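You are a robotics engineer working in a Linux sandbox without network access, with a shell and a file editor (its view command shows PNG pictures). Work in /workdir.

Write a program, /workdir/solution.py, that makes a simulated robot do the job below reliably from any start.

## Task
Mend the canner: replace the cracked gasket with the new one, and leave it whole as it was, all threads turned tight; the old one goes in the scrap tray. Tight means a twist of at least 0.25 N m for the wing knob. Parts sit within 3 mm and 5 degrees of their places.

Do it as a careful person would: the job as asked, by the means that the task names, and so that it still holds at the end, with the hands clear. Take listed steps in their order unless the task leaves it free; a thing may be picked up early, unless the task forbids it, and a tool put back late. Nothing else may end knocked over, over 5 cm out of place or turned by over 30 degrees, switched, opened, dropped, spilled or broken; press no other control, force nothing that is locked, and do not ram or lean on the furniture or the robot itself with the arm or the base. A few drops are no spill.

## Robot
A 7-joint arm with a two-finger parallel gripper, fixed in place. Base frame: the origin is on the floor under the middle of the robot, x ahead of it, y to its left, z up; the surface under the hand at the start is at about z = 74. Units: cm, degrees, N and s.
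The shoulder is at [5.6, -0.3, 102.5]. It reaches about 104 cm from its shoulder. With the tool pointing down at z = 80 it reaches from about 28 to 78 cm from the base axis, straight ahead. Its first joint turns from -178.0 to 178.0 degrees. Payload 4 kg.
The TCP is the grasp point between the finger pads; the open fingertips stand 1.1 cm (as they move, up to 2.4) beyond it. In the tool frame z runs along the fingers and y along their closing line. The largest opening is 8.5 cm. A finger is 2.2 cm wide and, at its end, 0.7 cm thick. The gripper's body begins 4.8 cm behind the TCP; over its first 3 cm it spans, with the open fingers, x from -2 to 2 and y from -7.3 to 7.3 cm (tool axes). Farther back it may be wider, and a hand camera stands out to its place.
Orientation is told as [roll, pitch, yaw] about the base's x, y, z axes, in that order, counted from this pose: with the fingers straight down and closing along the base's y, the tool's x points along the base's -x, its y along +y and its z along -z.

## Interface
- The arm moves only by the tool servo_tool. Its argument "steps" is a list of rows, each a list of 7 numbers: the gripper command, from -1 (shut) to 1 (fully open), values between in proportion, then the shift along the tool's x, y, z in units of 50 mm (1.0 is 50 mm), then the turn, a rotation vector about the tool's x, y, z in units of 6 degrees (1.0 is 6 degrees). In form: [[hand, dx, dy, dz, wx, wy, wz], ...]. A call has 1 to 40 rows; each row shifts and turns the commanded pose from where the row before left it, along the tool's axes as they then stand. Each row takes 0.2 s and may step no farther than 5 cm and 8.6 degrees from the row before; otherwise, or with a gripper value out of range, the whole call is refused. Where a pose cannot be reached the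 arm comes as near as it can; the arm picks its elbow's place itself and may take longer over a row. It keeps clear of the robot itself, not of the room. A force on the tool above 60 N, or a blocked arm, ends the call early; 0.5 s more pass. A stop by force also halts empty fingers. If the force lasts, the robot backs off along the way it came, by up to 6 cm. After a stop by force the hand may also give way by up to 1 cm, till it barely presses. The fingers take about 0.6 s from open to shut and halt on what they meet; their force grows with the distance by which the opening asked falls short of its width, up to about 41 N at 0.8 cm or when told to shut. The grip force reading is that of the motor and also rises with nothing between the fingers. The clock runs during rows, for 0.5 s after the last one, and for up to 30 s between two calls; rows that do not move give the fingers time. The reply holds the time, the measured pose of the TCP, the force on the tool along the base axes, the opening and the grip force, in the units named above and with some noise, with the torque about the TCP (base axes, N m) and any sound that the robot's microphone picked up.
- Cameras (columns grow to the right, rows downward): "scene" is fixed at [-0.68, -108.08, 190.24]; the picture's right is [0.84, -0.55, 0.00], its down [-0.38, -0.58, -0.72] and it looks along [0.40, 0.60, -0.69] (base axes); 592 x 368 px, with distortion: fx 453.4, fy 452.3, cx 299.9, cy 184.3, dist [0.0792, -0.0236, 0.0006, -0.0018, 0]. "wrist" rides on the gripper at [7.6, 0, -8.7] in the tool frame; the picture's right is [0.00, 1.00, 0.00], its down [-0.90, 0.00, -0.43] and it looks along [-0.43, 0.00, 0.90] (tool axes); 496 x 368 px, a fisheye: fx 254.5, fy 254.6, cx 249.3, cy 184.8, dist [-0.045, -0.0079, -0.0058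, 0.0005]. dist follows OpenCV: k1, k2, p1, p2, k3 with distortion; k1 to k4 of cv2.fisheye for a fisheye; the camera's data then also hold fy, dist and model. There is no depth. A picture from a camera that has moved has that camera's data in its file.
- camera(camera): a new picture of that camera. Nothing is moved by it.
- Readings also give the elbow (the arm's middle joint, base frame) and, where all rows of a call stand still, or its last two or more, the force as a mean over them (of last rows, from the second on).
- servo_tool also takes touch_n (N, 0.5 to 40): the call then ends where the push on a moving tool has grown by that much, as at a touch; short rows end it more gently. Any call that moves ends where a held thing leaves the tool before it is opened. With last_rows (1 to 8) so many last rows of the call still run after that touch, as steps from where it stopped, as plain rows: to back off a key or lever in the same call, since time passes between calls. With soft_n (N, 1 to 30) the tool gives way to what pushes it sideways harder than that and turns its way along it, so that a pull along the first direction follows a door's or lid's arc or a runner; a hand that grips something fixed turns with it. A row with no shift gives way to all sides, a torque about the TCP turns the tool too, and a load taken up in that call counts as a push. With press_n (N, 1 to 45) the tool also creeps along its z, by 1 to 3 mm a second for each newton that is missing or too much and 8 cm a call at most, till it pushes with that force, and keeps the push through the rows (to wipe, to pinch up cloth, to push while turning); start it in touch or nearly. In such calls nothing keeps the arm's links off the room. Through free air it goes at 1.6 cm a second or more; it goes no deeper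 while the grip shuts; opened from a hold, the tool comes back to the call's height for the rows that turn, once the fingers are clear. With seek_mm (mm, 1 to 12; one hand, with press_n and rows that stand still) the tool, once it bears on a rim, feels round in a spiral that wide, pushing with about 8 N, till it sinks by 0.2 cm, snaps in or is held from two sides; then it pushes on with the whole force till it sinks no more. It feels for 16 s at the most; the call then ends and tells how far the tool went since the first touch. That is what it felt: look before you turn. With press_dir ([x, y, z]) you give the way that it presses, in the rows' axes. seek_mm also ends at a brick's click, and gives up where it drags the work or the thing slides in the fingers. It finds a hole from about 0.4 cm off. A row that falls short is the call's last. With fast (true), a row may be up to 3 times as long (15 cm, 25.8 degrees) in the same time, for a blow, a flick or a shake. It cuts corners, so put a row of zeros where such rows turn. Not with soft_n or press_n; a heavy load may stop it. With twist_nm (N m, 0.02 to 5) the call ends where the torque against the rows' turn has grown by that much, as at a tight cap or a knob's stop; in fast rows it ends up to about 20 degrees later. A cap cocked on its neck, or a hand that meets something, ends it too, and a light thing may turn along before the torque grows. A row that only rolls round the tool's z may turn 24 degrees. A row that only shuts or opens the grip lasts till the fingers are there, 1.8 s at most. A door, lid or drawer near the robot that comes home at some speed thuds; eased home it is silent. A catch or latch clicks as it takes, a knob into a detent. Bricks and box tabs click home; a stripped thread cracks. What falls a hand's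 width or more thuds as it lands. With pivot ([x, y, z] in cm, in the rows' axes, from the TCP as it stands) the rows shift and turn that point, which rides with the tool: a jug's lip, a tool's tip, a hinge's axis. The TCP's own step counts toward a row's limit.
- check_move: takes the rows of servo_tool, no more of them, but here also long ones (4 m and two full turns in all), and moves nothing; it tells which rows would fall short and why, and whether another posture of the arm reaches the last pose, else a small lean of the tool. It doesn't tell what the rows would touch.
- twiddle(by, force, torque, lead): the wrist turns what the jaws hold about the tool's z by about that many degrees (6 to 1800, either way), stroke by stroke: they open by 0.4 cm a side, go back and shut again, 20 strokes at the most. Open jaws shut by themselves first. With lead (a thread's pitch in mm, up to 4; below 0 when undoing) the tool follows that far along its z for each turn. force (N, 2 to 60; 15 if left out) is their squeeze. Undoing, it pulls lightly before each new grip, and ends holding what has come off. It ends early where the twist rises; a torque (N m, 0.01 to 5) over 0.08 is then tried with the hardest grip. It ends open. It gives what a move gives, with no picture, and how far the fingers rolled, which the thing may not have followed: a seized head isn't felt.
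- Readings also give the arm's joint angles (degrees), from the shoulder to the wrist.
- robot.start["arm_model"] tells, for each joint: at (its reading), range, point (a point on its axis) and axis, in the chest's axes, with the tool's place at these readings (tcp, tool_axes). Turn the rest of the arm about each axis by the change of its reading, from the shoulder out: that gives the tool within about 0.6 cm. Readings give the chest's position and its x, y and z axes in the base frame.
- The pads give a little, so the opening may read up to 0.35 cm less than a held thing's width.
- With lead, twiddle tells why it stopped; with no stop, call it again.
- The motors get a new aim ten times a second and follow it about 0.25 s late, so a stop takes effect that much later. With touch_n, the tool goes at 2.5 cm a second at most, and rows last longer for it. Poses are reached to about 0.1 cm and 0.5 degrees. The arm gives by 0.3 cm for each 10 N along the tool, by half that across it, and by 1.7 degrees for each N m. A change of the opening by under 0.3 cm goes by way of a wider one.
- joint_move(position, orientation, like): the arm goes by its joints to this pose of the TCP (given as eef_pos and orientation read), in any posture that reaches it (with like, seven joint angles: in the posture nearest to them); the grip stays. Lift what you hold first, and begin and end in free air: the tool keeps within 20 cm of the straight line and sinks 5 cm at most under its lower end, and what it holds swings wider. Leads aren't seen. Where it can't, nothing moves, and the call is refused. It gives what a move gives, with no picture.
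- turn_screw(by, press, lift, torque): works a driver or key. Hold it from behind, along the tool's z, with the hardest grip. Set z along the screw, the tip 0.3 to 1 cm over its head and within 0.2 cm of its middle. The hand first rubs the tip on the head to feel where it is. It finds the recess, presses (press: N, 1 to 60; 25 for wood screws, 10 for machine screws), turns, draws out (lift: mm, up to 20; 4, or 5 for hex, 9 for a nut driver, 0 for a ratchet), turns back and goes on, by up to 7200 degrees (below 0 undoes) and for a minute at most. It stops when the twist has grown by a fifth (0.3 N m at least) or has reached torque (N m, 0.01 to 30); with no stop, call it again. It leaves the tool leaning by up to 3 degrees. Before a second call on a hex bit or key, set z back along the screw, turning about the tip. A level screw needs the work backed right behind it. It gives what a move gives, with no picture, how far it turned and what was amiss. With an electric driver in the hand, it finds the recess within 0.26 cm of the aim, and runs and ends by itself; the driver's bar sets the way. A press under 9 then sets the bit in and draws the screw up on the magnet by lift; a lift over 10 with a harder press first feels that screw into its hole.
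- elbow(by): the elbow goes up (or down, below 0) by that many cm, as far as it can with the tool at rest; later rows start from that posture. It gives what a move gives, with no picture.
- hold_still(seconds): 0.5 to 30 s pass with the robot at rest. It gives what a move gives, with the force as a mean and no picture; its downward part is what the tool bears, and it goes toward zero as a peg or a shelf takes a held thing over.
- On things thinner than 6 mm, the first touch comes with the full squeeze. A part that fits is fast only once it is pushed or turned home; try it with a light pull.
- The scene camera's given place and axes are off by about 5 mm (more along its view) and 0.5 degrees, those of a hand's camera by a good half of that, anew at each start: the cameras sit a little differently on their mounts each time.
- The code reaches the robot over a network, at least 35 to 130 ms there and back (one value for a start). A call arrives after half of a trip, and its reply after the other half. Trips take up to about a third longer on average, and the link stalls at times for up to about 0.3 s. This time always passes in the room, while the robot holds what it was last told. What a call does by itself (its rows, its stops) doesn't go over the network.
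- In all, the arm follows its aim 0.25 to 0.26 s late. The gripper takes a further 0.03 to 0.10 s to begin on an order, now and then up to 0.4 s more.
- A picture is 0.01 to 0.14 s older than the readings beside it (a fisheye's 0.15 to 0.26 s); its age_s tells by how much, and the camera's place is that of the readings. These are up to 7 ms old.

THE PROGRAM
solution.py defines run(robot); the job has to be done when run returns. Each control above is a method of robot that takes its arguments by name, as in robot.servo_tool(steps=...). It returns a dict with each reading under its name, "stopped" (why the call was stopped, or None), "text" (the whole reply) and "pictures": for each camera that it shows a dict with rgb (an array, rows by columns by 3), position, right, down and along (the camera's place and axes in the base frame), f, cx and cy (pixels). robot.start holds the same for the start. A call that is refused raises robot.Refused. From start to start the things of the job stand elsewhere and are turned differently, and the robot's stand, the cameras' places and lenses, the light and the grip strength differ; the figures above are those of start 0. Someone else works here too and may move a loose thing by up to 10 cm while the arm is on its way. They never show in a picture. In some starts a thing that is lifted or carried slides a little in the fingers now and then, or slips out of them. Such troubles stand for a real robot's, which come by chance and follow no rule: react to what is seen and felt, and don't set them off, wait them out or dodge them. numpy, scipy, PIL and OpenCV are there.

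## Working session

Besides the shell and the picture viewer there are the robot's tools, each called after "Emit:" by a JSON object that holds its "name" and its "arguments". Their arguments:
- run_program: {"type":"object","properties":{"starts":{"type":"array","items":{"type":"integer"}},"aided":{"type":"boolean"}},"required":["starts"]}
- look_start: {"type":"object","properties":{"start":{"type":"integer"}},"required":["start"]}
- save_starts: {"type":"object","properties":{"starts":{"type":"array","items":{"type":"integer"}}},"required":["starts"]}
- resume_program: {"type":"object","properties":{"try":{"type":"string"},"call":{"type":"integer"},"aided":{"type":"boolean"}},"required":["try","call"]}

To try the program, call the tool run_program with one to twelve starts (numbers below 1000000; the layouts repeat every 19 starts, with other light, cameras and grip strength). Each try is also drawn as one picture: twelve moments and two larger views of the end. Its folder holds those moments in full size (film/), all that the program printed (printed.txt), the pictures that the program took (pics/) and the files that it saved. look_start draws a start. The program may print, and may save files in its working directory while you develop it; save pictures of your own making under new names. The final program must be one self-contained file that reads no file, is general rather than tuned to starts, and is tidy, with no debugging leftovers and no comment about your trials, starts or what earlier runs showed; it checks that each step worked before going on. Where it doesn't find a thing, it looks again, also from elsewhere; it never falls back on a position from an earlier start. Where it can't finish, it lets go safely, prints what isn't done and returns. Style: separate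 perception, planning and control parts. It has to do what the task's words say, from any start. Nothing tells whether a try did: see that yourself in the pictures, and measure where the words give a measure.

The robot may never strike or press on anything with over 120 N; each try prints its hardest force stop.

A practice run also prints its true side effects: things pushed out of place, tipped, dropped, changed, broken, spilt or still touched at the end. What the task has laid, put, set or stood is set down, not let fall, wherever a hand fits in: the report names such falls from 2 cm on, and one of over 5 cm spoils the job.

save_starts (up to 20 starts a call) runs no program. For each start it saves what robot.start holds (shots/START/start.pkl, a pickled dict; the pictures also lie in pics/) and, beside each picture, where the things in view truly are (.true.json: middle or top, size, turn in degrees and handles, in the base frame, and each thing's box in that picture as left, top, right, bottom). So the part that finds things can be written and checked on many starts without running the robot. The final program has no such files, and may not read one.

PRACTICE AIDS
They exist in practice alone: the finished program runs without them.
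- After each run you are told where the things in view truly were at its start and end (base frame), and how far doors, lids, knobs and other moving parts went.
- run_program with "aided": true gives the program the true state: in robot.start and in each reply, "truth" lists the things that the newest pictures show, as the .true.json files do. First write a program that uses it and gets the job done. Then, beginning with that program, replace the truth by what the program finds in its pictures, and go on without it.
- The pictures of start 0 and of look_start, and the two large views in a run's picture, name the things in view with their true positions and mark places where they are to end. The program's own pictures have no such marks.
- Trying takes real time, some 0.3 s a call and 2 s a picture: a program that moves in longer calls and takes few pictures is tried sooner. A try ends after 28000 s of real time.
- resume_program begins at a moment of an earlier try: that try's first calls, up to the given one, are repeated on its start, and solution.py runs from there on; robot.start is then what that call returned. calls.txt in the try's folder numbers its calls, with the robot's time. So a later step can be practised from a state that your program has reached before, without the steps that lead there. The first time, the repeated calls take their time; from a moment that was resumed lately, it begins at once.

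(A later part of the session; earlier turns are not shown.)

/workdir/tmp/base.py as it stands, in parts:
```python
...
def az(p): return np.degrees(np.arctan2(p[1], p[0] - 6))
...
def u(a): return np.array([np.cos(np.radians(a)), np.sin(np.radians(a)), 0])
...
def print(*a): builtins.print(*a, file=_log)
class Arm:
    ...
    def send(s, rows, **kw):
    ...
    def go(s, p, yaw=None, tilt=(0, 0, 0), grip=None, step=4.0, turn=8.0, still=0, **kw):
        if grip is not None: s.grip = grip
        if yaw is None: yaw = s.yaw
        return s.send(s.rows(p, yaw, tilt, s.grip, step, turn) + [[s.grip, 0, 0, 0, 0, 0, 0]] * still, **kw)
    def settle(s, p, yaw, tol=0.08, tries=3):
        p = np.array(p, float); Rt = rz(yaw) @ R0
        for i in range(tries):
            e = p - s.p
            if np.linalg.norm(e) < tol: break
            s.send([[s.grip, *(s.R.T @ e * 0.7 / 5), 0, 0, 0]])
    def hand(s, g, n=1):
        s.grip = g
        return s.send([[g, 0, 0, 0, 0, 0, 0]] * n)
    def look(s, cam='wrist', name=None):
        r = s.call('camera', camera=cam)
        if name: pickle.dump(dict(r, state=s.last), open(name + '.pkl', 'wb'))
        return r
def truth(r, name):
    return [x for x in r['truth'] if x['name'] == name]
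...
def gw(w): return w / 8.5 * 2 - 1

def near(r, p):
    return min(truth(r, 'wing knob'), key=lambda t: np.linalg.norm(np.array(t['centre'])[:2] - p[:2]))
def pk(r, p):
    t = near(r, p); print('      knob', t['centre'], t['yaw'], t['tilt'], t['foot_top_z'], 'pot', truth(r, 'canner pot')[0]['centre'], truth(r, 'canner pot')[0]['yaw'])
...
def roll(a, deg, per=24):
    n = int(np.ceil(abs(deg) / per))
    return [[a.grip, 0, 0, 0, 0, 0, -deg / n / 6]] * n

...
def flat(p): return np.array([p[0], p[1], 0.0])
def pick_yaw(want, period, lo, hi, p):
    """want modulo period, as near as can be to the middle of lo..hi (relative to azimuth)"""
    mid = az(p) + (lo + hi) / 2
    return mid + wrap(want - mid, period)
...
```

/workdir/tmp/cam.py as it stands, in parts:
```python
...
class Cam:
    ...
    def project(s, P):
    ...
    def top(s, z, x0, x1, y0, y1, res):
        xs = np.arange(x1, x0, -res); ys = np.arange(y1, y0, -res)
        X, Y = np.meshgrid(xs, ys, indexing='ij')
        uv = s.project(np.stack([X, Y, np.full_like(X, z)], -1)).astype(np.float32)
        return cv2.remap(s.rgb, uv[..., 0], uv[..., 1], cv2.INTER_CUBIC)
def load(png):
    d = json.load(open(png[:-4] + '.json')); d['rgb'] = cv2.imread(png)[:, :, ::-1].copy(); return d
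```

View /workdir/tmp/a.png

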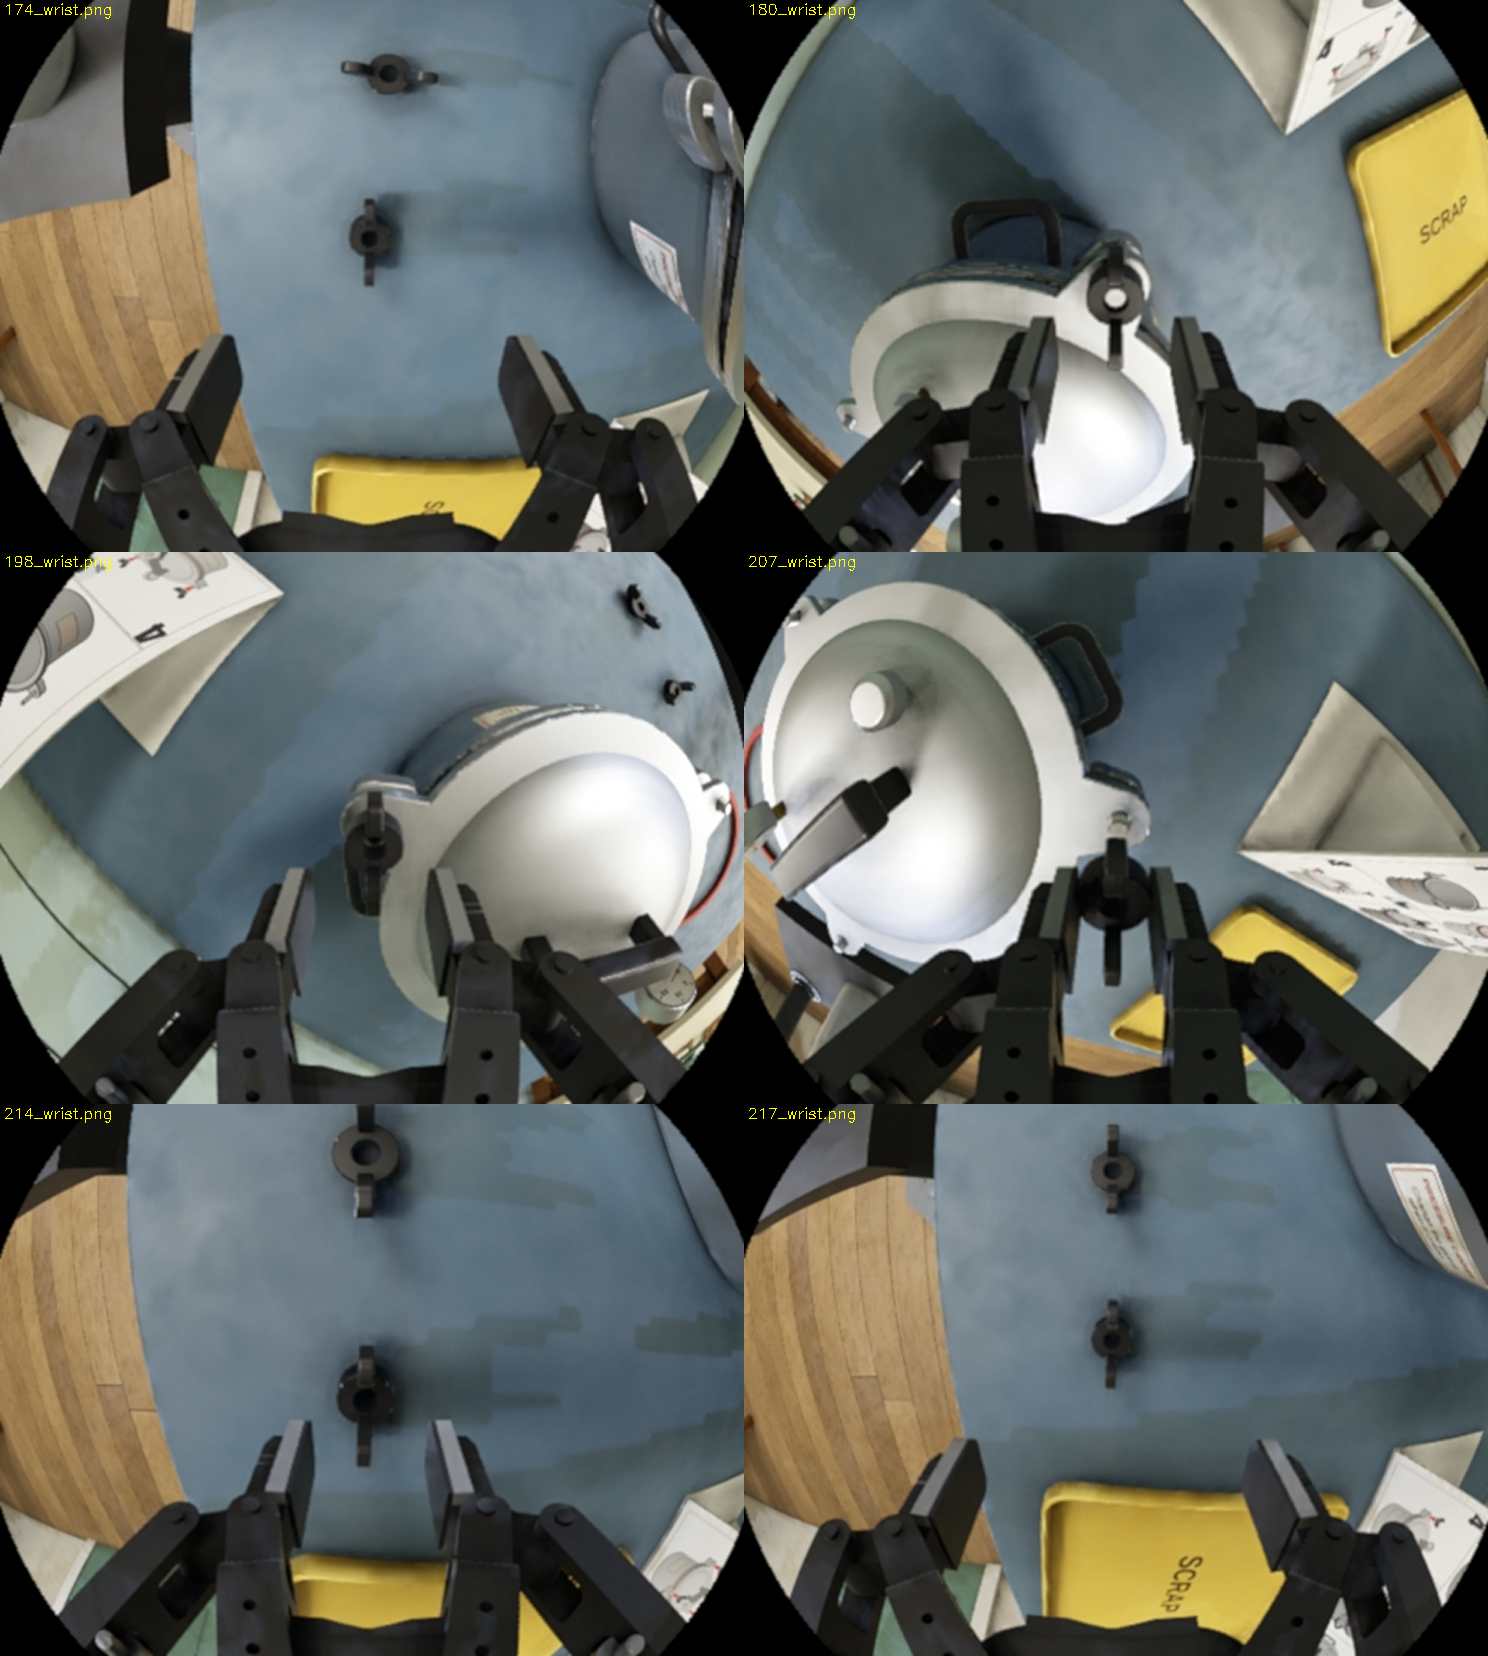

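```bash
cd /workdir; cat > tmp/t4.py <<'E'
import sys; sys.path.insert(0,'tmp')
from cam import *
rows=[]
for s in [20,23,25,32,35,37]:
    ims=[]
    for n in ['s1','s2','s3']:
        r=pickle.load(open(f'runs/008_start{s}/{n}.pkl','rb')); ims.append(r['pictures']['wrist']['rgb'])
    for t in r['truth']+pickle.load(open(f'runs/008_start{s}/s2.pkl','rb'))['truth']:
        if t['name']=='leaflet': print(s,t)
    rows.append(np.hstack(ims))
cv2.imwrite('tmp/a.png',np.vstack(rows[:4])[:,:,::-1])
E
python3 tmp/t4.py; grep -h "truly, at the" -r runs/008_start2*/printed.txt | head -2
```

```text
(no output)
```

View /workdir/tmp/a.png

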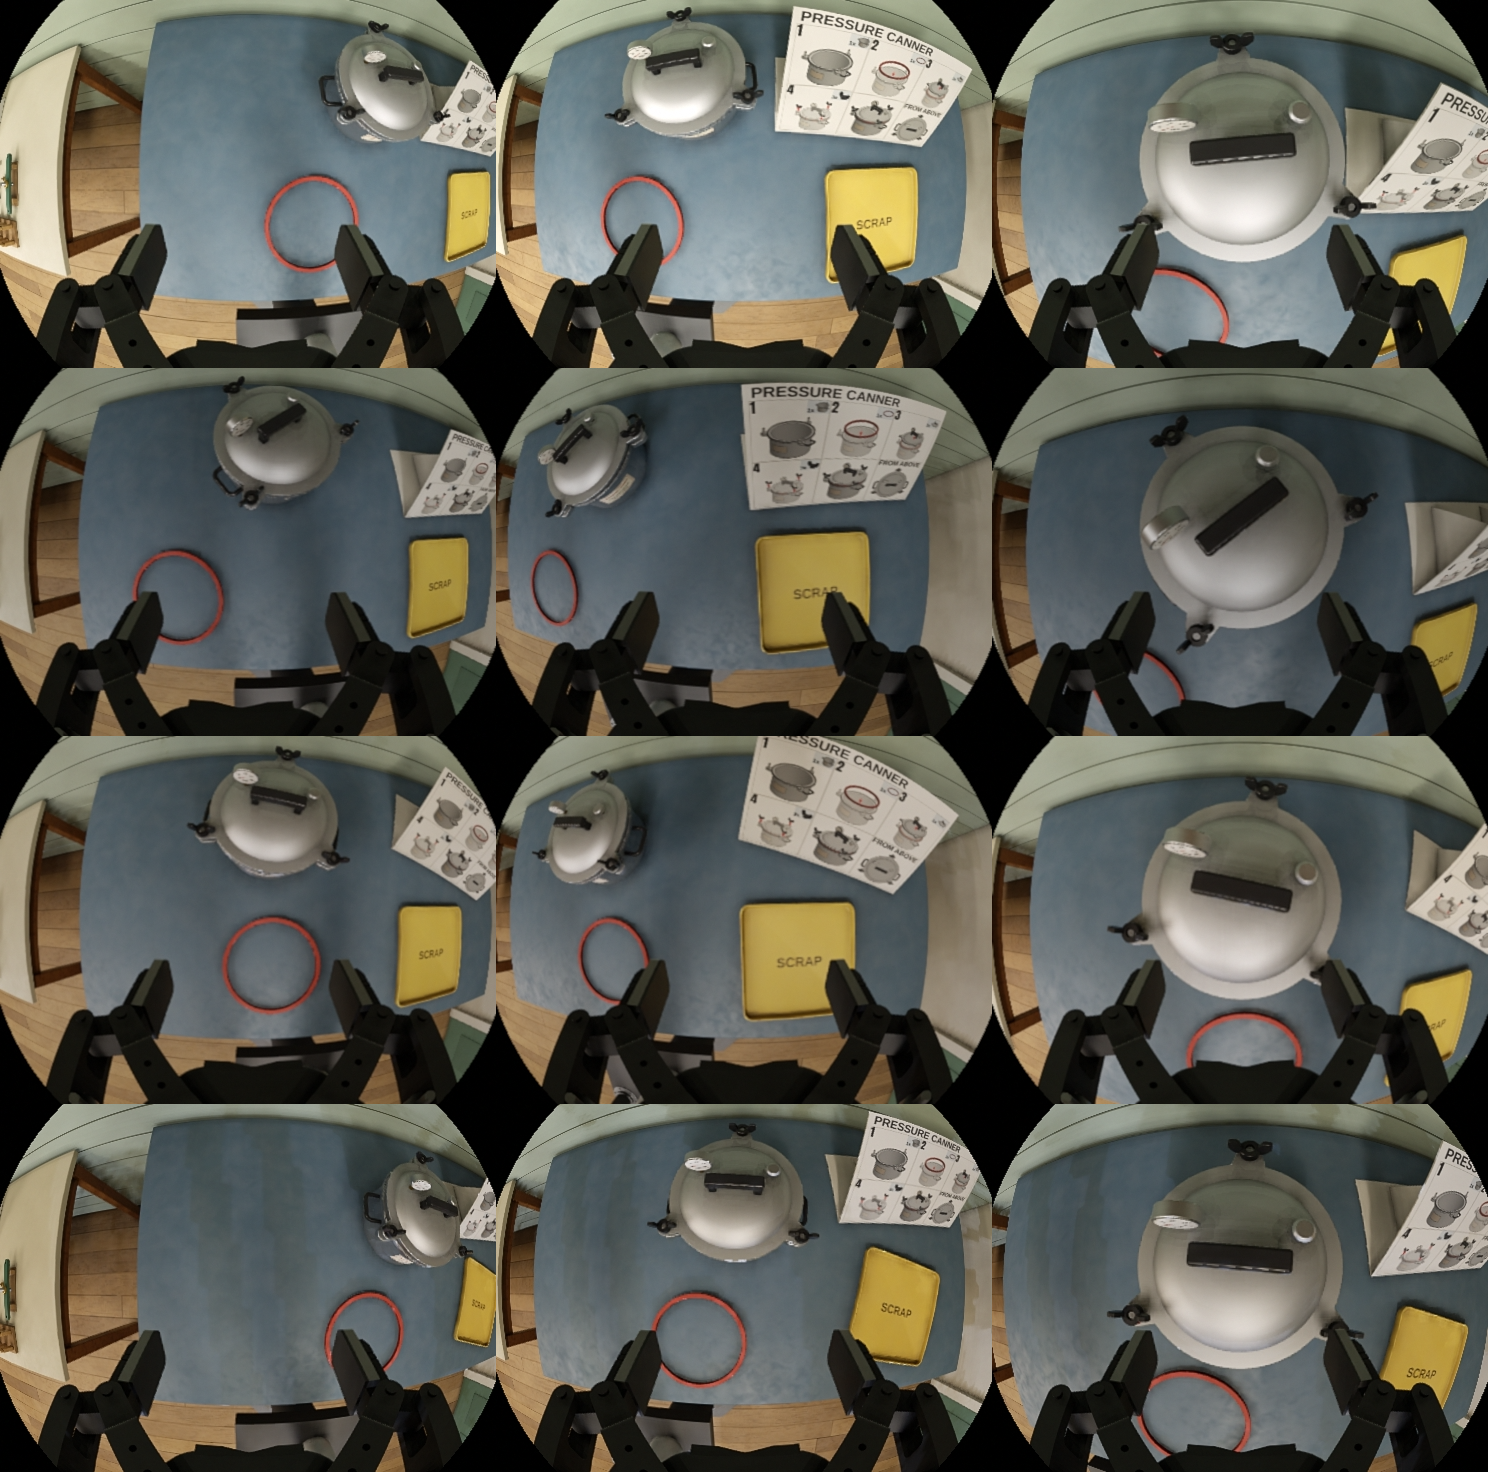

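```bash
cd /workdir; cp tmp/base.py solution.py; cat >> solution.py <<'E'
def hrow(g): return [[g, 0, 0, 0, 0, 0, 0]]
def zrow(g, dz, n): return [[g, 0, 0, -dz / n / 5, 0, 0, 0]] * n
def rrow(g, deg, per=24):
    n = int(np.ceil(abs(deg) / per))
    return [[g, 0, 0, 0, 0, 0, -deg / n / 6]] * n
def q7(a): print('      q', a.last['joint angles'], a.last["elbow"])
def run(robot):
    a = Arm(robot); O = gw(6.4)
    a.go([45, -5, 115], 180, grip=-1); r = a.look()
    c = flat(truth(r, 'cracked gasket')[0]['centre']); yaw = truth(r, 'canner pot')[0]['yaw']
    for rr in (12.0, 10.75, 10.25, 9.75, 9.25, 8.5):
        p = c + rr * u(yaw - 90); y = pick_yaw(yaw, 180, 90, 270, p)
        a.go(p + 96.5 * Z, y); a.settle(p + 96.5 * Z, y, tries=1)
        a.go(p + 91.3 * Z, step=0.3, touch_n=2); print('   PROBE', rr, np.linalg.norm((a.p - c)[:2]), a.p[2])
        a.go(p + 96.5 * Z)
    st = c + 13.4 * u(yaw + 210)
    y = pick_yaw(yaw, 180, 30, 210, st)
    a.go(st + 100 * Z, y, grip=O); a.go(st + 96 * Z); a.settle(st + 96 * Z, y); a.look(name='a')
    a.go(st + 92.4 * Z, step=0.7); a.settle(st + 92.4 * Z, y, tries=1); a.look(name='b')
    a.send(hrow(-1) + rrow(-1, 72, 9)); pk(a.last, st)
    a.hand(O)
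    y0 = az(st) + 90
    y = pick_yaw(near(a.last, st)['yaw'], 180, 0, 180, st); a.send(roll(a, y - a.yaw)); a.look(name='c')
    a.send(hrow(-1) + rrow(-1, y0 + 180 - y) + hrow(-1) + hrow(O) + zrow(O, 0.08, 1) + rrow(O, -180)); pk(a.last, st); q7(a)
    for i in range(4):
        a.send((hrow(-1) + rrow(-1, 180, 22.5) + hrow(O) + zrow(O, 0.075, 1) + rrow(O, -180, 22.5)) * 2); pk(a.last, st); q7(a)
        a.look(name=f'd{i}')
    a.send(rrow(O, 180))
    for i in range(14):
        a.send(hrow(-1) + rrow(-1, -180, 22.5), twist_nm=0.15); pk(a.last, st)
        if a.last['stopped']: break
        a.send(hrow(O) + zrow(O, -0.075, 1) + rrow(O, 180, 22.5))
    a.send(rrow(-1, -90, 5), twist_nm=0.45); pk(a.last, st); a.look(name='e')
    a.hand(O); a.go(st + 100 * Z); pk(a.last, st)
E
```

```text
(no output)
```

Emit:
{"name": "run_program", "arguments": {"starts": [5], "aided": true}}

```text
start 5: the program ran to its end; ended at 180 s after 68 calls; force stops 0; side effects: none; picture: runs/016_start5/film.png
truly, at the start (base frame, cm): canner pot middle [64.1, 2.0, 82.3], turned -87.0 degrees; gasket middle [36.5, 12.2, 74.6], turned -88.0 degrees; canner lid middle [64.2, 2.0, 92.9], turned -87.0 degrees; wing knob middle [76.0, 2.5, 91.0], turned -87.0 degrees; wing knob middle [55.4, 13.2, 91.0], turned -87.0 degrees; wing knob middle [56.5, -10.0, 91.0], turned -87.0 degrees; cracked gasket middle [62.6, 1.9, 88.1], turned -87.0 degrees; canner scrap top [42.7, -54.1, 74.4], turned -113.0 degrees
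truly, at the end (base frame, cm): canner pot middle [64.1, 2.0, 82.3], turned -87.0 degrees; gasket middle [36.5, 12.2, 74.6], turned -88.0 degrees; canner lid middle [64.1, 2.0, 92.9], turned -87.0 degrees; wing knob middle [76.0, 2.6, 91.0], turned -87.0 degrees; wing knob middle [55.3, 13.2, 91.0], turned -87.0 degrees; wing knob middle [56.5, -10.0, 91.0], turned -87.0 degrees; cracked gasket middle [62.6, 1.9, 88.1], turned -87.0 degrees; canner scrap top [42.7, -54.1, 74.4], turned -113.0 degrees
```

```bash
cd /workdir; cut -c1-190 runs/016_start5/log.txt | sed 's/stopped=stopped in//; s/the force on the tool changed by as much as was aske/TOUCH/' | grep -v camer | awk '/PROBE/{print; n++; next} n>=6{print}'
```

```text
   PROBE 12.0 11.896259916461144 91.97
   PROBE 10.75 10.916968443666038 91.97
   PROBE 10.25 10.138367718720804 92.07
   PROBE 9.75 9.786035969686605 92.42
   PROBE 9.25 9.163110825478428 92.84
   PROBE 8.5 8.616315918070788 93.05
26 servo t=44.6 p=[54.34,1.46,96.47] o=[0.2,0.1,93.0] F=[-0.1,1.2,-0.8] T=[-0.03,0.05,0.02] w=0.0 g=22.1
27 servo t=45.9 p=[55.48,13.15,99.99] o=[0.1,0.1,93.3] F=[0.3,0.0,0.3] T=[-0.02,-0.02,-0.01] w=6.44 g=0.1
28 servo t=46.7 p=[55.53,13.17,95.92] o=[0.2,-0.1,93.2] F=[-0.4,0.1,-0.4] T=[0.01,0.0,-0.01] w=6.44 g=0.0
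29 servo t=47.5 p=[55.34,13.17,96.04] o=[0.1,-0.1,93.3] F=[0.8,-0.4,-0.3] T=[0.02,-0.04,0.01] w=6.44 g=0.0
31 servo t=49.3 p=[55.35,13.06,92.42] o=[0.2,-0.1,93.3] F=[0.6,0.0,-0.1] T=[0.04,0.01,0.01] w=6.44 g=0.1
32 servo t=50.1 p=[55.37,13.07,92.46] o=[0.1,-0.1,93.3] F=[0.1,0.0,0.0] T=[0.01,0.03,0.01] w=6.44 g=0.1
34 servo t=52.9 p=[55.36,13.16,92.5] o=[0.2,-0.1,165.2] F=[0.2,-0.9,2.1] T=[0.02,0.02,0.0] w=2.25 g=30.5
      knob [55.4, 13.2, 91.0] -39.0 0 [89.6, 92.4] pot [64.1, 2.0, 82.3] -87.0
35 servo t=53.9 p=[55.32,13.15,92.34] o=[0.2,-0.1,165.3] F=[0.0,0.1,-1.0] mF=[0.16,-0.12,0.46] T=[0.0,-0.02,0.04] w=6.41 g=0.0
36 servo t=54.8 p=[55.32,13.14,92.36] o=[0.0,-0.2,141.1] F=[-0.1,-0.4,0.0] T=[0.03,-0.02,0.01] w=6.41 g=0.0
38 servo t=61.1 p=[55.32,13.23,92.54] o=[0.0,-0.1,105.0] F=[-0.4,-0.2,0.3] T=[0.0,0.02,0.0] w=6.45 g=0.2
      knob [55.3, 13.1, 91.1] 105.0 0 [89.7, 92.5] pot [64.1, 2.0, 82.3] -87.0
      q [48.9, 44.7, 63.1, 85.2, -40.5, 75.2, -57.0] [26.79, 21.77, 131.75]
39 servo t=73.7 p=[55.37,13.13,92.68] o=[0.3,0.1,105.1] F=[-0.6,0.5,0.1] T=[0.01,0.03,0.04] w=6.45 g=0.2
      knob [55.3, 13.1, 91.2] 95.0 0 [89.8, 92.6] pot [64.1, 2.0, 82.3] -87.0
      q [48.8, 44.8, 63.1, 84.7, -40.2, 75.6, -57.2] [26.37, 21.94, 132.03]
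41 servo t=85.9 p=[55.26,13.19,92.86] o=[0.2,0.1,105.0] F=[-0.3,-0.3,0.0] T=[0.01,-0.02,0.04] w=6.37 g=0.0
      knob [55.3, 13.1, 91.4] 64.0 0 [90.0, 92.8] pot [64.1, 2.0, 82.3] -87.0
      q [49.2, 44.7, 63.7, 84.8, -40.4, 75.8, -57.1] [26.59, 22.1, 131.89]
43 servo t=98.7 p=[55.3,13.1,92.94] o=[0.4,0.1,105.1] F=[0.3,-0.6,0.7] T=[0.04,0.01,-0.01] w=6.44 g=0.0
      knob [55.3, 13.1, 91.5] 68.0 0 [90.1, 92.9] pot [64.1, 2.0, 82.3] -87.0
      q [48.9, 44.8, 63.6, 84.5, -40.3, 76.2, -57.1] [26.34, 22.2, 131.83]
45 servo t=111.3 p=[55.28,13.11,93.21] o=[0.1,-0.1,104.8] F=[-0.7,0.0,-0.5] T=[0.03,0.01,-0.01] w=6.39 g=0.0
      knob [55.3, 13.1, 91.7] 68.0 0 [90.3, 93.1] pot [64.1, 2.0, 82.3] -87.0
      q [49.0, 44.4, 63.8, 84.7, -40.4, 76.1, -57.2] [26.19, 21.96, 132.16]
47 servo t=114.3 p=[55.23,13.08,93.16] o=[-0.2,0.2,-74.8] F=[0.4,0.3,-0.4] T=[-0.03,-0.02,-0.01] w=6.39 g=0.0
48 servo twist_nm=0.15 t=117.7 p=[55.27,13.12,93.07] o=[-0.1,0.0,105.3] F=[0.4,-1.3,0.5] T=[0.07,-0.03,-0.03] w=2.22 g=30.6
      knob [55.3, 13.1, 91.6] -97.0 0 [90.2, 93.0] pot [64.1, 2.0, 82.3] -87.0
49 servo t=121.2 p=[55.32,13.14,93.02] o=[0.0,-0.2,-74.8] F=[1.6,0.2,0.1] T=[-0.05,0.02,-0.01] w=6.42 g=0.0
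50 servo twist_nm=0.15 t=124.7 p=[55.29,13.14,92.94] o=[0.0,0.1,104.9] F=[0.9,-4.9,0.6] T=[-0.05,0.08,-0.01] w=2.2 g=30.7
      knob [55.3, 13.1, 91.5] 83.0 0 [90.1, 92.9] pot [64.1, 2.0, 82.3] -87.0
51 servo t=129.1 p=[55.35,13.08,93.03] o=[-0.1,0.2,-74.8] F=[0.8,-1.3,0.0] T=[0.13,0.03,0.02] w=6.35 g=0.1
52 servo twist_nm=0.15 t=132.6 p=[55.29,13.1,92.96] o=[-0.1,0.0,104.7] F=[-1.3,-2.8,0.1] T=[0.01,-0.15,0.05] w=2.21 g=30.7
      knob [55.3, 13.1, 91.5] -98.0 0 [90.1, 92.9] pot [64.1, 2.0, 82.3] -87.0
53 servo t=136.4 p=[55.37,13.13,92.86] o=[-0.2,0.3,-74.6] F=[-0.9,0.1,-0.4] T=[-0.02,0.0,-0.04] w=6.39 g=0.0
54 servo twist_nm=0.15 t=139.7 p=[55.3,13.2,92.81] o=[-0.1,0.0,105.2] F=[1.3,-0.1,-0.5] T=[0.14,-0.1,-0.02] w=2.2 g=30.7
      knob [55.3, 13.2, 91.4] 83.0 0 [90.0, 92.8] pot [64.1, 2.0, 82.3] -87.0
55 servo t=143.3 p=[55.41,13.12,92.74] o=[0.1,-0.1,-74.6] F=[-0.3,-0.6,-0.3] T=[0.0,0.0,-0.02] w=6.39 g=0.0
56 servo twist_nm=0.15 t=146.7 p=[55.32,13.2,92.65] o=[0.1,0.0,105.0] F=[0.1,-3.4,0.8] T=[0.01,-0.09,0.07] w=2.2 g=30.8
      knob [55.3, 13.2, 91.3] -97.0 0 [89.9, 92.7] pot [64.1, 2.0, 82.3] -87.0
57 servo t=150.3 p=[55.43,13.11,92.78] o=[0.1,0.0,-74.6] F=[0.2,0.4,0.0] T=[-0.01,-0.01,-0.02] w=6.41 g=0.1
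58 servo twist_nm=0.15 t=153.6 p=[55.34,13.28,92.7] o=[0.0,-0.1,105.2] F=[-2.3,0.2,0.1] T=[0.08,0.01,-0.04] w=2.21 g=30.7
      knob [55.4, 13.2, 91.2] 83.0 0 [89.8, 92.6] pot [64.1, 2.0, 82.3] -87.0
59 servo t=157.1 p=[55.25,13.12,92.52] o=[0.1,0.0,-74.7] F=[0.6,0.4,0.2] T=[0.02,-0.02,0.01] w=6.41 g=0.1
60 servo twist_nm=0.15 t=160.8 p=[55.33,13.16,92.47] o=[0.1,0.1,104.9] F=[0.6,-2.2,0.5] T=[0.07,-0.12,0.02] w=2.2 g=30.6
      knob [55.3, 13.2, 91.2] -97.0 0 [89.8, 92.6] pot [64.1, 2.0, 82.3] -87.0
61 servo t=164.4 p=[55.3,13.18,92.62] o=[-0.2,0.2,-74.7] F=[0.4,-0.1,-0.8] T=[-0.06,-0.08,0.01] w=6.4 g=0.0
62 servo twist_nm=0.15 t=168.0 p=[55.31,13.19,92.6] o=[0.0,-0.1,105.2] F=[0.8,0.5,0.7] T=[0.06,-0.16,-0.02] w=2.21 g=30.6
      knob [55.3, 13.2, 91.1] 83.0 0 [89.7, 92.5] pot [64.1, 2.0, 82.3] -87.0
63 servo t=171.7 p=[55.33,13.17,92.56] o=[-0.1,0.0,-74.6] F=[-0.6,0.7,0.5] T=[0.01,-0.04,0.03] w=6.41 g=0.1
64 servo twist_nm=0.15  row 9: the torque grew by the amount asked; the commanded p t=175.1 p=[55.32,13.18,92.47] o=[0.1,-0.3,128.1] F=[0.9,-0.3,0.4] T=[-0.14,0.01,-0.25] w
      knob [55.3, 13.2, 91.0] -76.0 0 [89.6, 92.4] pot [64.1, 2.0, 82.3] -87.0
65 servo twist_nm=0.45  row 4: the torque grew by the amount asked; the commanded p t=177.2 p=[55.33,13.15,92.47] o=[0.0,-0.5,112.2] F=[-0.2,0.7,-0.2] T=[0.03,-0.04,0.08] w
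      knob [55.3, 13.2, 91.0] -87.0 0 [89.6, 92.4] pot [64.1, 2.0, 82.3] -87.0
67 servo t=178.4 p=[55.33,13.13,92.46] o=[0.0,-0.4,112.3] F=[0.3,-0.1,0.0] mF=[0.13,0.0,0.23] T=[-0.01,0.0,-0.06] w=6.39 g=0.0
68 servo t=179.6 p=[55.42,13.27,100.04] o=[-0.1,0.0,112.2] F=[0.1,0.7,-0.4] T=[0.01,-0.01,0.0] w=6.39 g=0.1
      knob [55.3, 13.2, 91.0] -87.0 0 [89.6, 92.4] pot [64.1, 2.0, 82.3] -87.0
```

```bash
cd /workdir; cat > tmp/t5.py <<'E'
import sys; sys.path.insert(0,'tmp')
from cam import *
def L(p): 
    r=pickle.load(open('runs/'+p+'.pkl','rb')); return Cam(r['pictures']['wrist']), r
def grid(im,c,h,res):
    im=im.copy()
    for k in range(-int(h),int(h)+1):
        p=int(round((h-k)/res)); cv2.line(im,(p,0),(p,6 if k%5 else 14),(255,255,0),1); cv2.line(im,(0,p),(6 if k%5 else 14,p),(255,255,0),1)
    return im
ims=[]
c,r=L('012_start3/l4'); print({k:v for k,v in r['pictures']['wrist'].items() if k!='rgb'})
ims.append(grid(c.top(74.9,62-17,62+17,32-17,32+17,0.05),0,17,0.05))
c,r=L('013_start3/n6'); ims.append(grid(c.top(88.7,57.7-17,57.7+17,-8.7-17,-8.7+17,0.05),0,17,0.05))
for n in ['g2','n3','n1','g4']:
    c,r=L('013_start3/'+n); ims.append(cv2.copyMakeBorder(cv2.resize(c.rgb,(680,504),interpolation=cv2.INTER_CUBIC),0,0,0,0,0))
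cv2.imwrite('tmp/a.png',np.vstack([np.hstack(ims[i:i+2]) for i in (0,2,4)])[:,:,::-1])
E
python3 tmp/t5.py
```

```text
{'position': array([68.29, 27.28, 98.67]), 'right': array([-0.6141, -0.7892, -0.0017]), 'down': array([-0.7131,  0.5539,  0.4296]), 'along': array([-0.3381,  0.265 , -0.9031]), 'f': 254.5, 'cx': 249.3, 'cy': 184.8, 'fy': 254.6, 'dist': array([-0.045 , -0.0079, -0.0058,  0.0005]), 'model': 'fisheye', 'age_s': 0.249}
```

View /workdir/tmp/a.png

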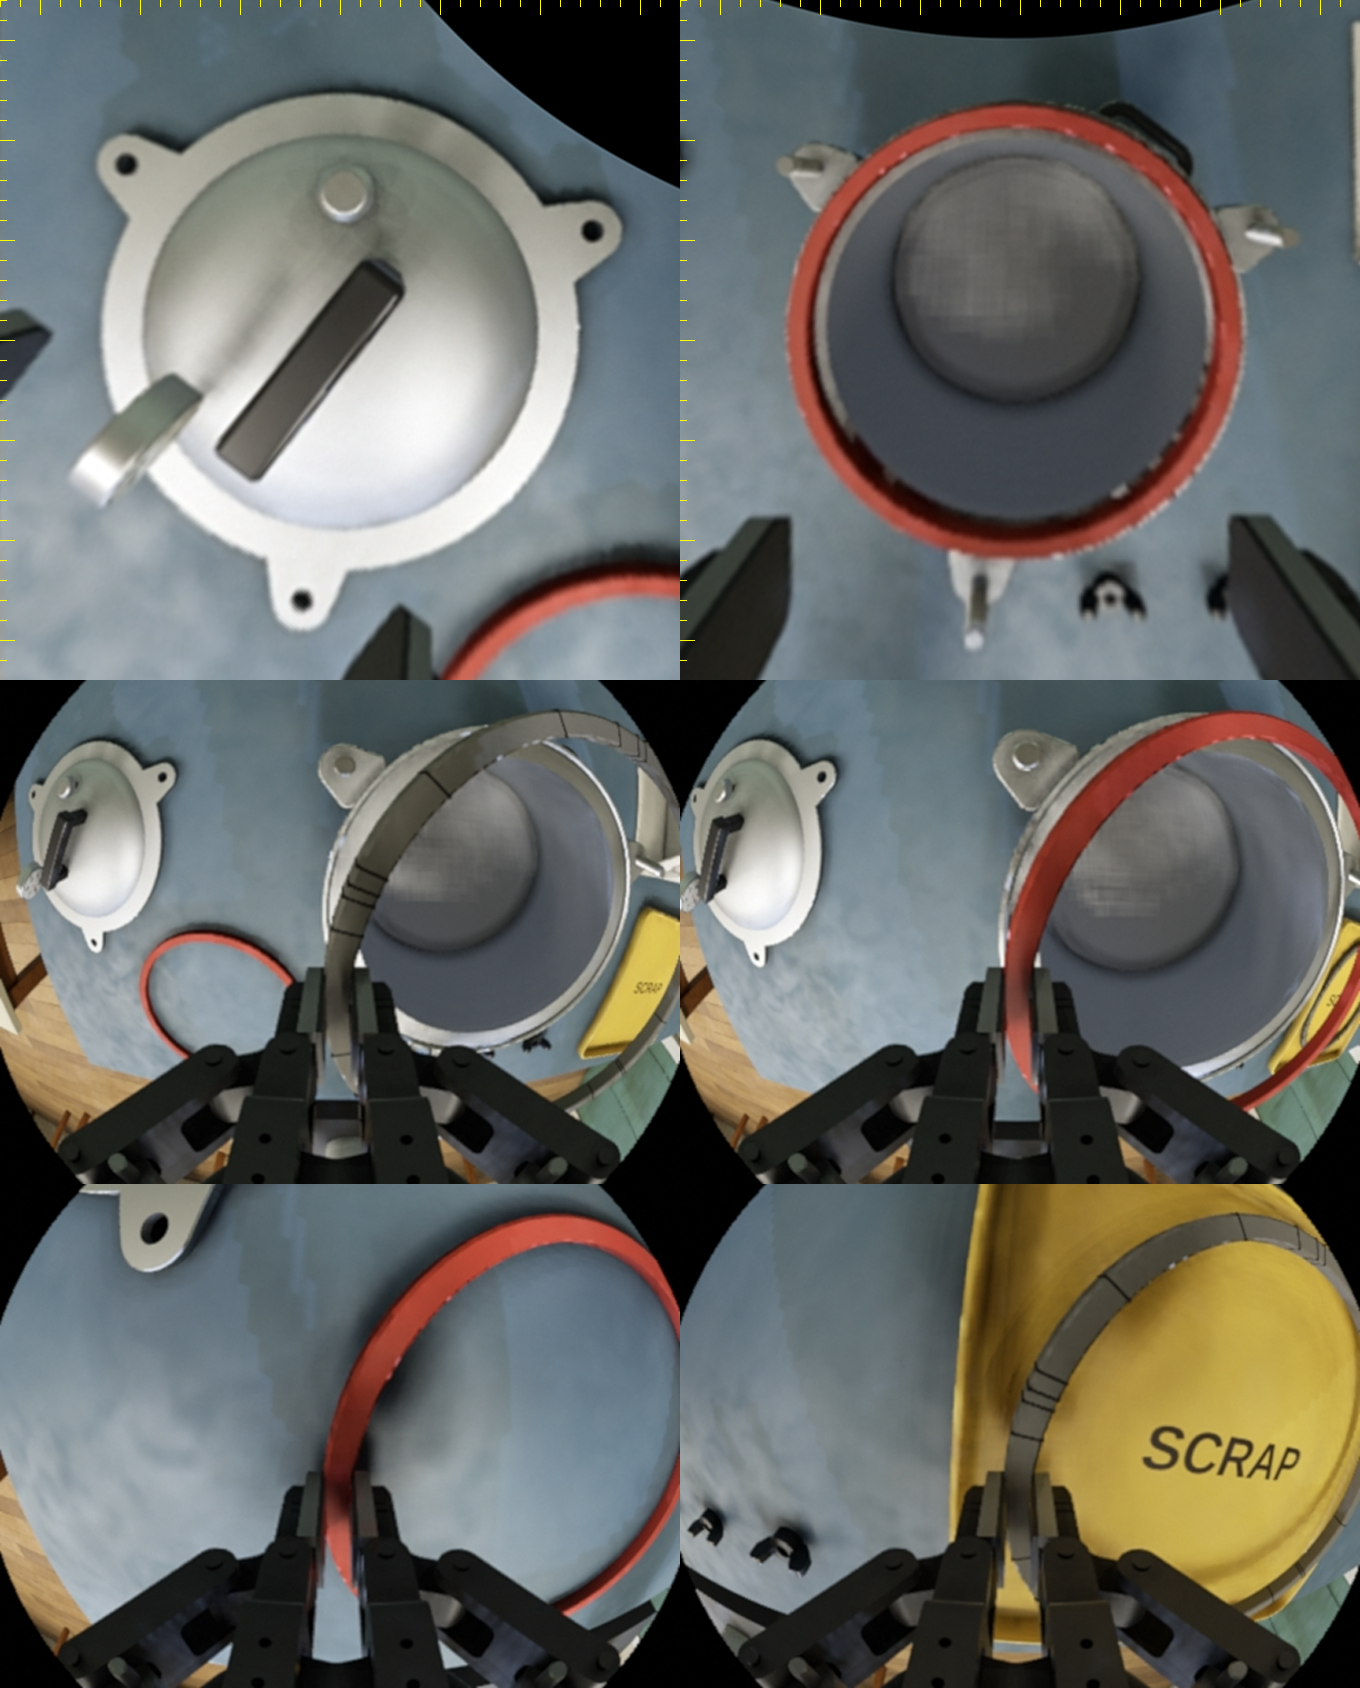

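```bash
cd /workdir; cat > tmp/t6.py <<'E'
import sys,glob; sys.path.insert(0,'tmp')
from cam import *
np.set_printoptions(precision=2,suppress=True,linewidth=200)
def st(c,P):
    uv=c.project(P); ok=(uv[:,0]>0)&(uv[:,0]<495)&(uv[:,1]>0)&(uv[:,1]<367); uv=uv[ok].astype(int)
    px=c.rgb[uv[:,1],uv[:,0]].astype(float)+6
    b=np.log(px[:,2]/px[:,0]); r=np.log(px[:,0]/px[:,1]); Y=px.mean(1)-6
    return np.r_[np.percentile(b,[5,50,95]),np.percentile(r,[5,50,95])], np.percentile(Y,[5,50,95]).astype(int)
rng=np.random.default_rng(0)
def ring(c,r0,r1,z,n=600):
    a=rng.uniform(0,6.283,n); r=rng.uniform(r0,r1,n); return np.c_[c[0]+r*np.cos(a),c[1]+r*np.sin(a),np.full(n,z)]
for s in [20,21,22,23,25,27,29,30,32,34,35,37]:
    R=[pickle.load(open(f'runs/008_start{s}/s{i}.pkl','rb')) for i in (1,2,3)]
    T={t['name']:t for r in R for t in r['truth']}
    C=[Cam(r['pictures']['wrist']) for r in R]
    k=T['cracked gasket']['centre']; g=T['gasket']['centre']
    print(s,'table',*st(C[0],np.c_[rng.uniform(45,55,900),rng.uniform(-15,35,900),np.full(900,74)]),'far',*st(C[0],np.c_[rng.uniform(80,92,900),rng.uniform(25,38,900),np.full(900,74)]))
    print('   flange',*st(C[2],ring(k,10.4,11.3,89.6)),'red',*st(C[0],ring(g,10.7,10.9,74.8)))
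E
python3 tmp/t6.py; python3 - <<'E'
import pickle
r=pickle.load(open('/workdir/shots/3/start.pkl','rb'))
print([k for k in r]); 
for s in range(19):
    r=pickle.load(open(f'/workdir/shots/{s}/start.pkl','rb')); print(r['eef_pos'],r['orientation'],r['chest position'],end=' | ')
E
```

```text
20 table [-0.53  0.19  0.24 -0.17 -0.14  0.46] [ 96 128 140] far [ 0.22  0.25  0.28 -0.21 -0.19 -0.16] [ 97 103 109]
   flange [-0.14 -0.1  -0.04 -0.02  0.01  0.02] [102 137 223] red [-0.94 -0.83 -0.17  0.02  0.68  0.76] [ 44 118 131]
21 table [-0.53  0.24  0.28 -0.2  -0.18  0.46] [ 92 112 125] far [-0.1   0.27  0.31 -0.25 -0.22 -0.01] [ 71  81 173]
   flange [-0.1  -0.05  0.02 -0.07 -0.03 -0.01] [106 148 226] red [-0.99 -0.61 -0.14 -0.04  0.52  0.79] [ 35  84 115]
22 table [-0.4   0.18  0.22 -0.16 -0.13  0.39] [ 73 100 108] far [ 0.21  0.24  0.27 -0.21 -0.19 -0.16] [67 73 80]
   flange [-0.17 -0.13 -0.04 -0.01  0.02  0.04] [ 83 112 197] red [-0.97 -0.77 -0.48  0.44  0.64  0.8 ] [ 62  93 111]
23 table [ 0.02  0.21  0.25 -0.16 -0.13  0.03] [62 80 90] far [-0.11  0.24  0.29 -0.21 -0.17 -0.01] [55 61 77]
   flange [-0.15 -0.11 -0.03 -0.01  0.02  0.04] [ 69  91 155] red [-1.   -0.77 -0.17  0.    0.65  0.83] [17 70 91]
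25 table [-0.69  0.15  0.2  -0.13 -0.1   0.59] [67 87 98] far [-0.03  0.18  0.23 -0.17 -0.14 -0.04] [61 69 78]
   flange [-0.22 -0.16 -0.06 -0.02  0.04  0.07] [ 82 112 188] red [-1.11 -0.87 -0.65  0.57  0.71  0.89] [ 74  85 105]
27 table [-0.39  0.12  0.17 -0.14 -0.12  0.33] [ 68  92 102] far [ 0.15  0.18  0.21 -0.19 -0.17 -0.14] [67 71 76]
   flange [-0.25 -0.19 -0.11 -0.01  0.04  0.06] [ 67 104 170] red [-1.14 -0.94 -0.79  0.63  0.73  0.88] [ 72  89 106]
29 table [-0.04  0.13  0.17 -0.15 -0.11  0.01] [ 84 112 127] far [ 0.13  0.16  0.19 -0.18 -0.15 -0.13] [82 88 94]
   flange [-0.25 -0.17 -0.07  0.02  0.03  0.06] [ 98 135 200] red [-0.98 -0.86 -0.29  0.02  0.66  0.75] [ 29 105 118]
['stopped', 'text', 'clock', 'eef_pos', 'orientation', 'wrist_force', 'ft_torque', 'opening', 'finger_force', 'joint angles', 'elbow', 'chest position', 'chest axes', 'pictures', 'arm_model']
[24.09, -28.92, 112.8] [0.0, 0.0, 0.0] [-0.0, -0.02, 102.48] | [37.08, -6.21, 115.6] [0.0, 0.0, 0.0] [0.0, 0.01, 102.5] | [37.38, -27.96, 119.02] [0.0, 0.0, 0.0] [0.0, -0.01, 102.46] | [36.45, 9.43, 119.27] [0.0, -0.1, -0.1] [-0.01, -0.01, 102.46] | [43.2, -15.77, 112.8] [0.0, 0.0, 0.0] [0.01, 0.01, 102.48] | [34.83, 14.23, 121.4] [0.0, 0.0, 0.0] [-0.0, 0.0, 102.47] | [37.11, -26.28, 112.82] [0.0, 0.0, 0.0] [-0.0, 0.01, 102.48] | [36.59, 27.84, 117.61] [0.0, 0.0, 0.0] [-0.01, 0.0, 102.48] | [43.46, 4.47, 115.24] [0.0, -0.1, -0.1] [-0.01, -0.01, 102.48] | [37.6, 1.86, 121.57] [0.0, -0.1, -0.1] [-0.01, 0.02, 102.48] | [36.54, 9.11, 120.84] [0.1, -0.1, -0.1] [-0.01, 0.0, 102.48] | [27.03, -26.16, 120.07] [0.0, 0.0, 0.0] [-0.0, -0.01, 102.47] | [39.54, 23.52, 118.17] [0.0, 0.0, 0.0] [-0.0, 0.02, 102.48] | [20.09, -31.79, 112.81] [0.0, 0.0, 0.0] [0.01, 0.01, 102.49] | [42.68, 15.94, 118.56] [0.0, 0.0, 0.0] [0.01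, -0.01, 102.48] | [33.43, 17.27, 117.29] [0.0, 0.0, 0.0] [0.0, 0.01, 102.47] | [38.54, 25.05, 114.93] [0.0, 0.0, 0.0] [-0.0, 0.0, 102.47] | [37.59, -2.44, 112.77] [0.0, -0.1, -0.1] [0.01, 0.01, 102.5] | [37.22, -5.72, 116.47] [0.0, -0.1, 0.0] [0.01, 0.0, 102.47] | Traceback (most recent call last):
  File "/workdir/tmp/t6.py", line 16, in <module>
    k=T['cracked gasket']['centre']; g=T['gasket']['centre']
      ~^^^^^^^^^^^^^^^^^^
KeyError: 'cracked gasket'
```

```bash
cd /workdir; cat > tmp/t6.py <<'E'
import sys,glob; sys.path.insert(0,'tmp')
from cam import *
np.set_printoptions(precision=2,suppress=True,linewidth=200)
def st(c,P):
    uv=c.project(P); ok=(uv[:,0]>0)&(uv[:,0]<495)&(uv[:,1]>0)&(uv[:,1]<367); uv=uv[ok].astype(int)
    px=c.rgb[uv[:,1],uv[:,0]].astype(float)+6
    b=np.log(px[:,2]/px[:,0]); r=np.log(px[:,0]/px[:,1]); Y=px.mean(1)-6
    return np.r_[np.percentile(b,[10,50,90]),np.percentile(r,[10,50,90])], np.percentile(Y,[10,50,90]).astype(int)
rng=np.random.default_rng(0)
def ring(c,r0,r1,z,n=600):
    a=rng.uniform(0,6.283,n); r=rng.uniform(r0,r1,n); return np.c_[c[0]+r*np.cos(a),c[1]+r*np.sin(a),np.full(n,z)]
for f,k,z in [('012_start3/l0',(57.7,-8.7),89.6),('012_start3/l4',(62,32),74.9),('013_start3/m4',(57.7,-8.7),89.6),('012_start3/k2a',(57.7,-8.7),89.6),('012_start3/k2b',(57.7,-8.7),89.6),('016_start5/a',(62.6,1.9),89.6),('016_start5/d1',(62.6,1.9),89.6)]:
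    c=Cam(pickle.load(open(f'runs/{f}.pkl','rb'))['pictures']['wrist'])
    print(f,'flange',*st(c,ring(k,10.4,11.3,z)),'out',*st(c,ring(k,15.5,17,z)))
for s in [30,32,34,35,37]:
    R=[pickle.load(open(f'runs/008_start{s}/s{i}.pkl','rb')) for i in (1,2,3)]
    T={t['name']:t for r in R for t in r['truth']}
    C=[Cam(r['pictures']['wrist']) for r in R]
    t=T['canner lid']; k=np.array(t['centre'][:2])-1.5*np.array([-np.sin(np.radians(t['yaw'])),np.cos(np.radians(t['yaw']))])
    print(s,'table',*st(C[0],np.c_[rng.uniform(45,55,900),rng.uniform(-15,35,900),np.full(900,74)]),'flange',*st(C[2],ring(k,10.4,11.3,89.6)))
for s in range(19):
    r=pickle.load(open(f'shots/{s}/start.pkl','rb')); p=r['pictures']['wrist']; im=p['rgb'].astype(float)+6
    b=np.log(im[...,2]/im[...,0]); m=(b>0.05)&(im.mean(2)>50)
    print(s,p['rgb'].shape,p['f'],p['dist'],'blue',round(np.median(b[m]),2) if m.any() else None, int(m.mean()*100))
E
python3 tmp/t6.py
```

```text
012_start3/l0 flange [-0.13 -0.06 -0.02 -0.01  0.01  0.02] [ 81 156 202] out [-0.06  0.17  0.25 -0.2  -0.12 -0.05] [ 54 108 147]
012_start3/l4 flange [-0.09 -0.03 -0.   -0.01  0.    0.01] [128 206 247] out [ 0.02  0.21  0.29 -0.19 -0.13 -0.05] [ 58 113 159]
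013_start3/m4 flange [-0.12 -0.06 -0.01 -0.01  0.    0.01] [ 94 172 231] out [ 0.09  0.18  0.25 -0.19 -0.13 -0.06] [ 69 122 163]
012_start3/k2a flange [-0.1  -0.06  0.02 -0.06  0.    0.02] [ 25 170 242] out [-0.11  0.12  0.23 -0.18 -0.09  0.  ] [ 14  54 156]
012_start3/k2b flange [-0.13 -0.05 -0.01 -0.03  0.    0.03] [ 37 138 251] out [-0.15  0.12  0.26 -0.2  -0.08  0.04] [ 48 112 169]
016_start5/a flange [-0.23 -0.2  -0.1   0.02  0.05  0.08] [ 68  99 197] out [-0.25  0.03  0.15 -0.14 -0.03  0.06] [  0  89 117]
016_start5/d1 flange [-0.24 -0.19 -0.08  0.03  0.05  0.09] [ 49 109 211] out [-0.21  0.04  0.15 -0.14 -0.04  0.08] [ 17  91 128]
30 table [ 0.11  0.17  0.2  -0.16 -0.14 -0.08] [100 117 124] flange [-0.17 -0.13 -0.04 -0.01  0.01  0.02] [108 143 221]
32 table [ 0.1   0.13  0.17 -0.13 -0.1  -0.09] [ 87  95 104] flange [-0.21 -0.18 -0.08  0.02  0.04  0.06] [ 79 114 187]
34 table [ 0.04  0.15  0.17 -0.12 -0.11  0.  ] [ 95 121 130] flange [-0.18 -0.15 -0.08  0.01  0.04  0.05] [ 94 117 204]
35 table [ 0.22  0.25  0.28 -0.18 -0.16 -0.14] [ 92 108 118] flange [-0.11 -0.08 -0.02 -0.02  0.01  0.02] [ 88 113 170]
37 table [ 0.09  0.33  0.36 -0.21 -0.19  0.03] [ 91 108 124] flange [ 0.    0.02  0.07 -0.08 -0.03 -0.02] [100 125 213]
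0 (368, 496, 3) 254.5 [-0.04 -0.01 -0.01  0.  ] blue 0.18 30
1 (368, 496, 3) 254.5 [-0.04 -0.01 -0.01  0.  ] blue 0.13 37
2 (368, 496, 3) 254.5 [-0.04 -0.01 -0.01  0.  ] blue 0.15 30
3 (368, 496, 3) 254.5 [-0.04 -0.01 -0.01  0.  ] blue 0.24 42
4 (368, 496, 3) 254.5 [-0.04 -0.01 -0.01  0.  ] blue 0.17 42
5 (368, 496, 3) 254.5 [-0.04 -0.01 -0.01  0.  ] blue 0.13 30
6 (368, 496, 3) 254.5 [-0.04 -0.01 -0.01  0.  ] blue 0.23 35
7 (368, 496, 3) 254.5 [-0.04 -0.01 -0.01  0.  ] blue 0.32 39
8 (368, 496, 3) 254.5 [-0.04 -0.01 -0.01  0.  ] blue 0.17 41
9 (368, 496, 3) 254.5 [-0.04 -0.01 -0.01  0.  ] blue 0.2 32
10 (368, 496, 3) 254.5 [-0.04 -0.01 -0.01  0.  ] blue 0.15 34
11 (368, 496, 3) 254.5 [-0.04 -0.01 -0.01  0.  ] blue 0.27 31
12 (368, 496, 3) 254.5 [-0.04 -0.01 -0.01  0.  ] blue 0.27 36
13 (368, 496, 3) 254.5 [-0.04 -0.01 -0.01  0.  ] blue 0.19 29
14 (368, 496, 3) 254.5 [-0.04 -0.01 -0.01  0.  ] blue 0.28 41
15 (368, 496, 3) 254.5 [-0.04 -0.01 -0.01  0.  ] blue 0.18 34
16 (368, 496, 3) 254.5 [-0.04 -0.01 -0.01  0.  ] blue 0.33 38
17 (368, 496, 3) 254.5 [-0.04 -0.01 -0.01  0.  ] blue 0.22 38
18 (368, 496, 3) 254.5 [-0.04 -0.01 -0.01  0.  ] blue 0.26 40
```

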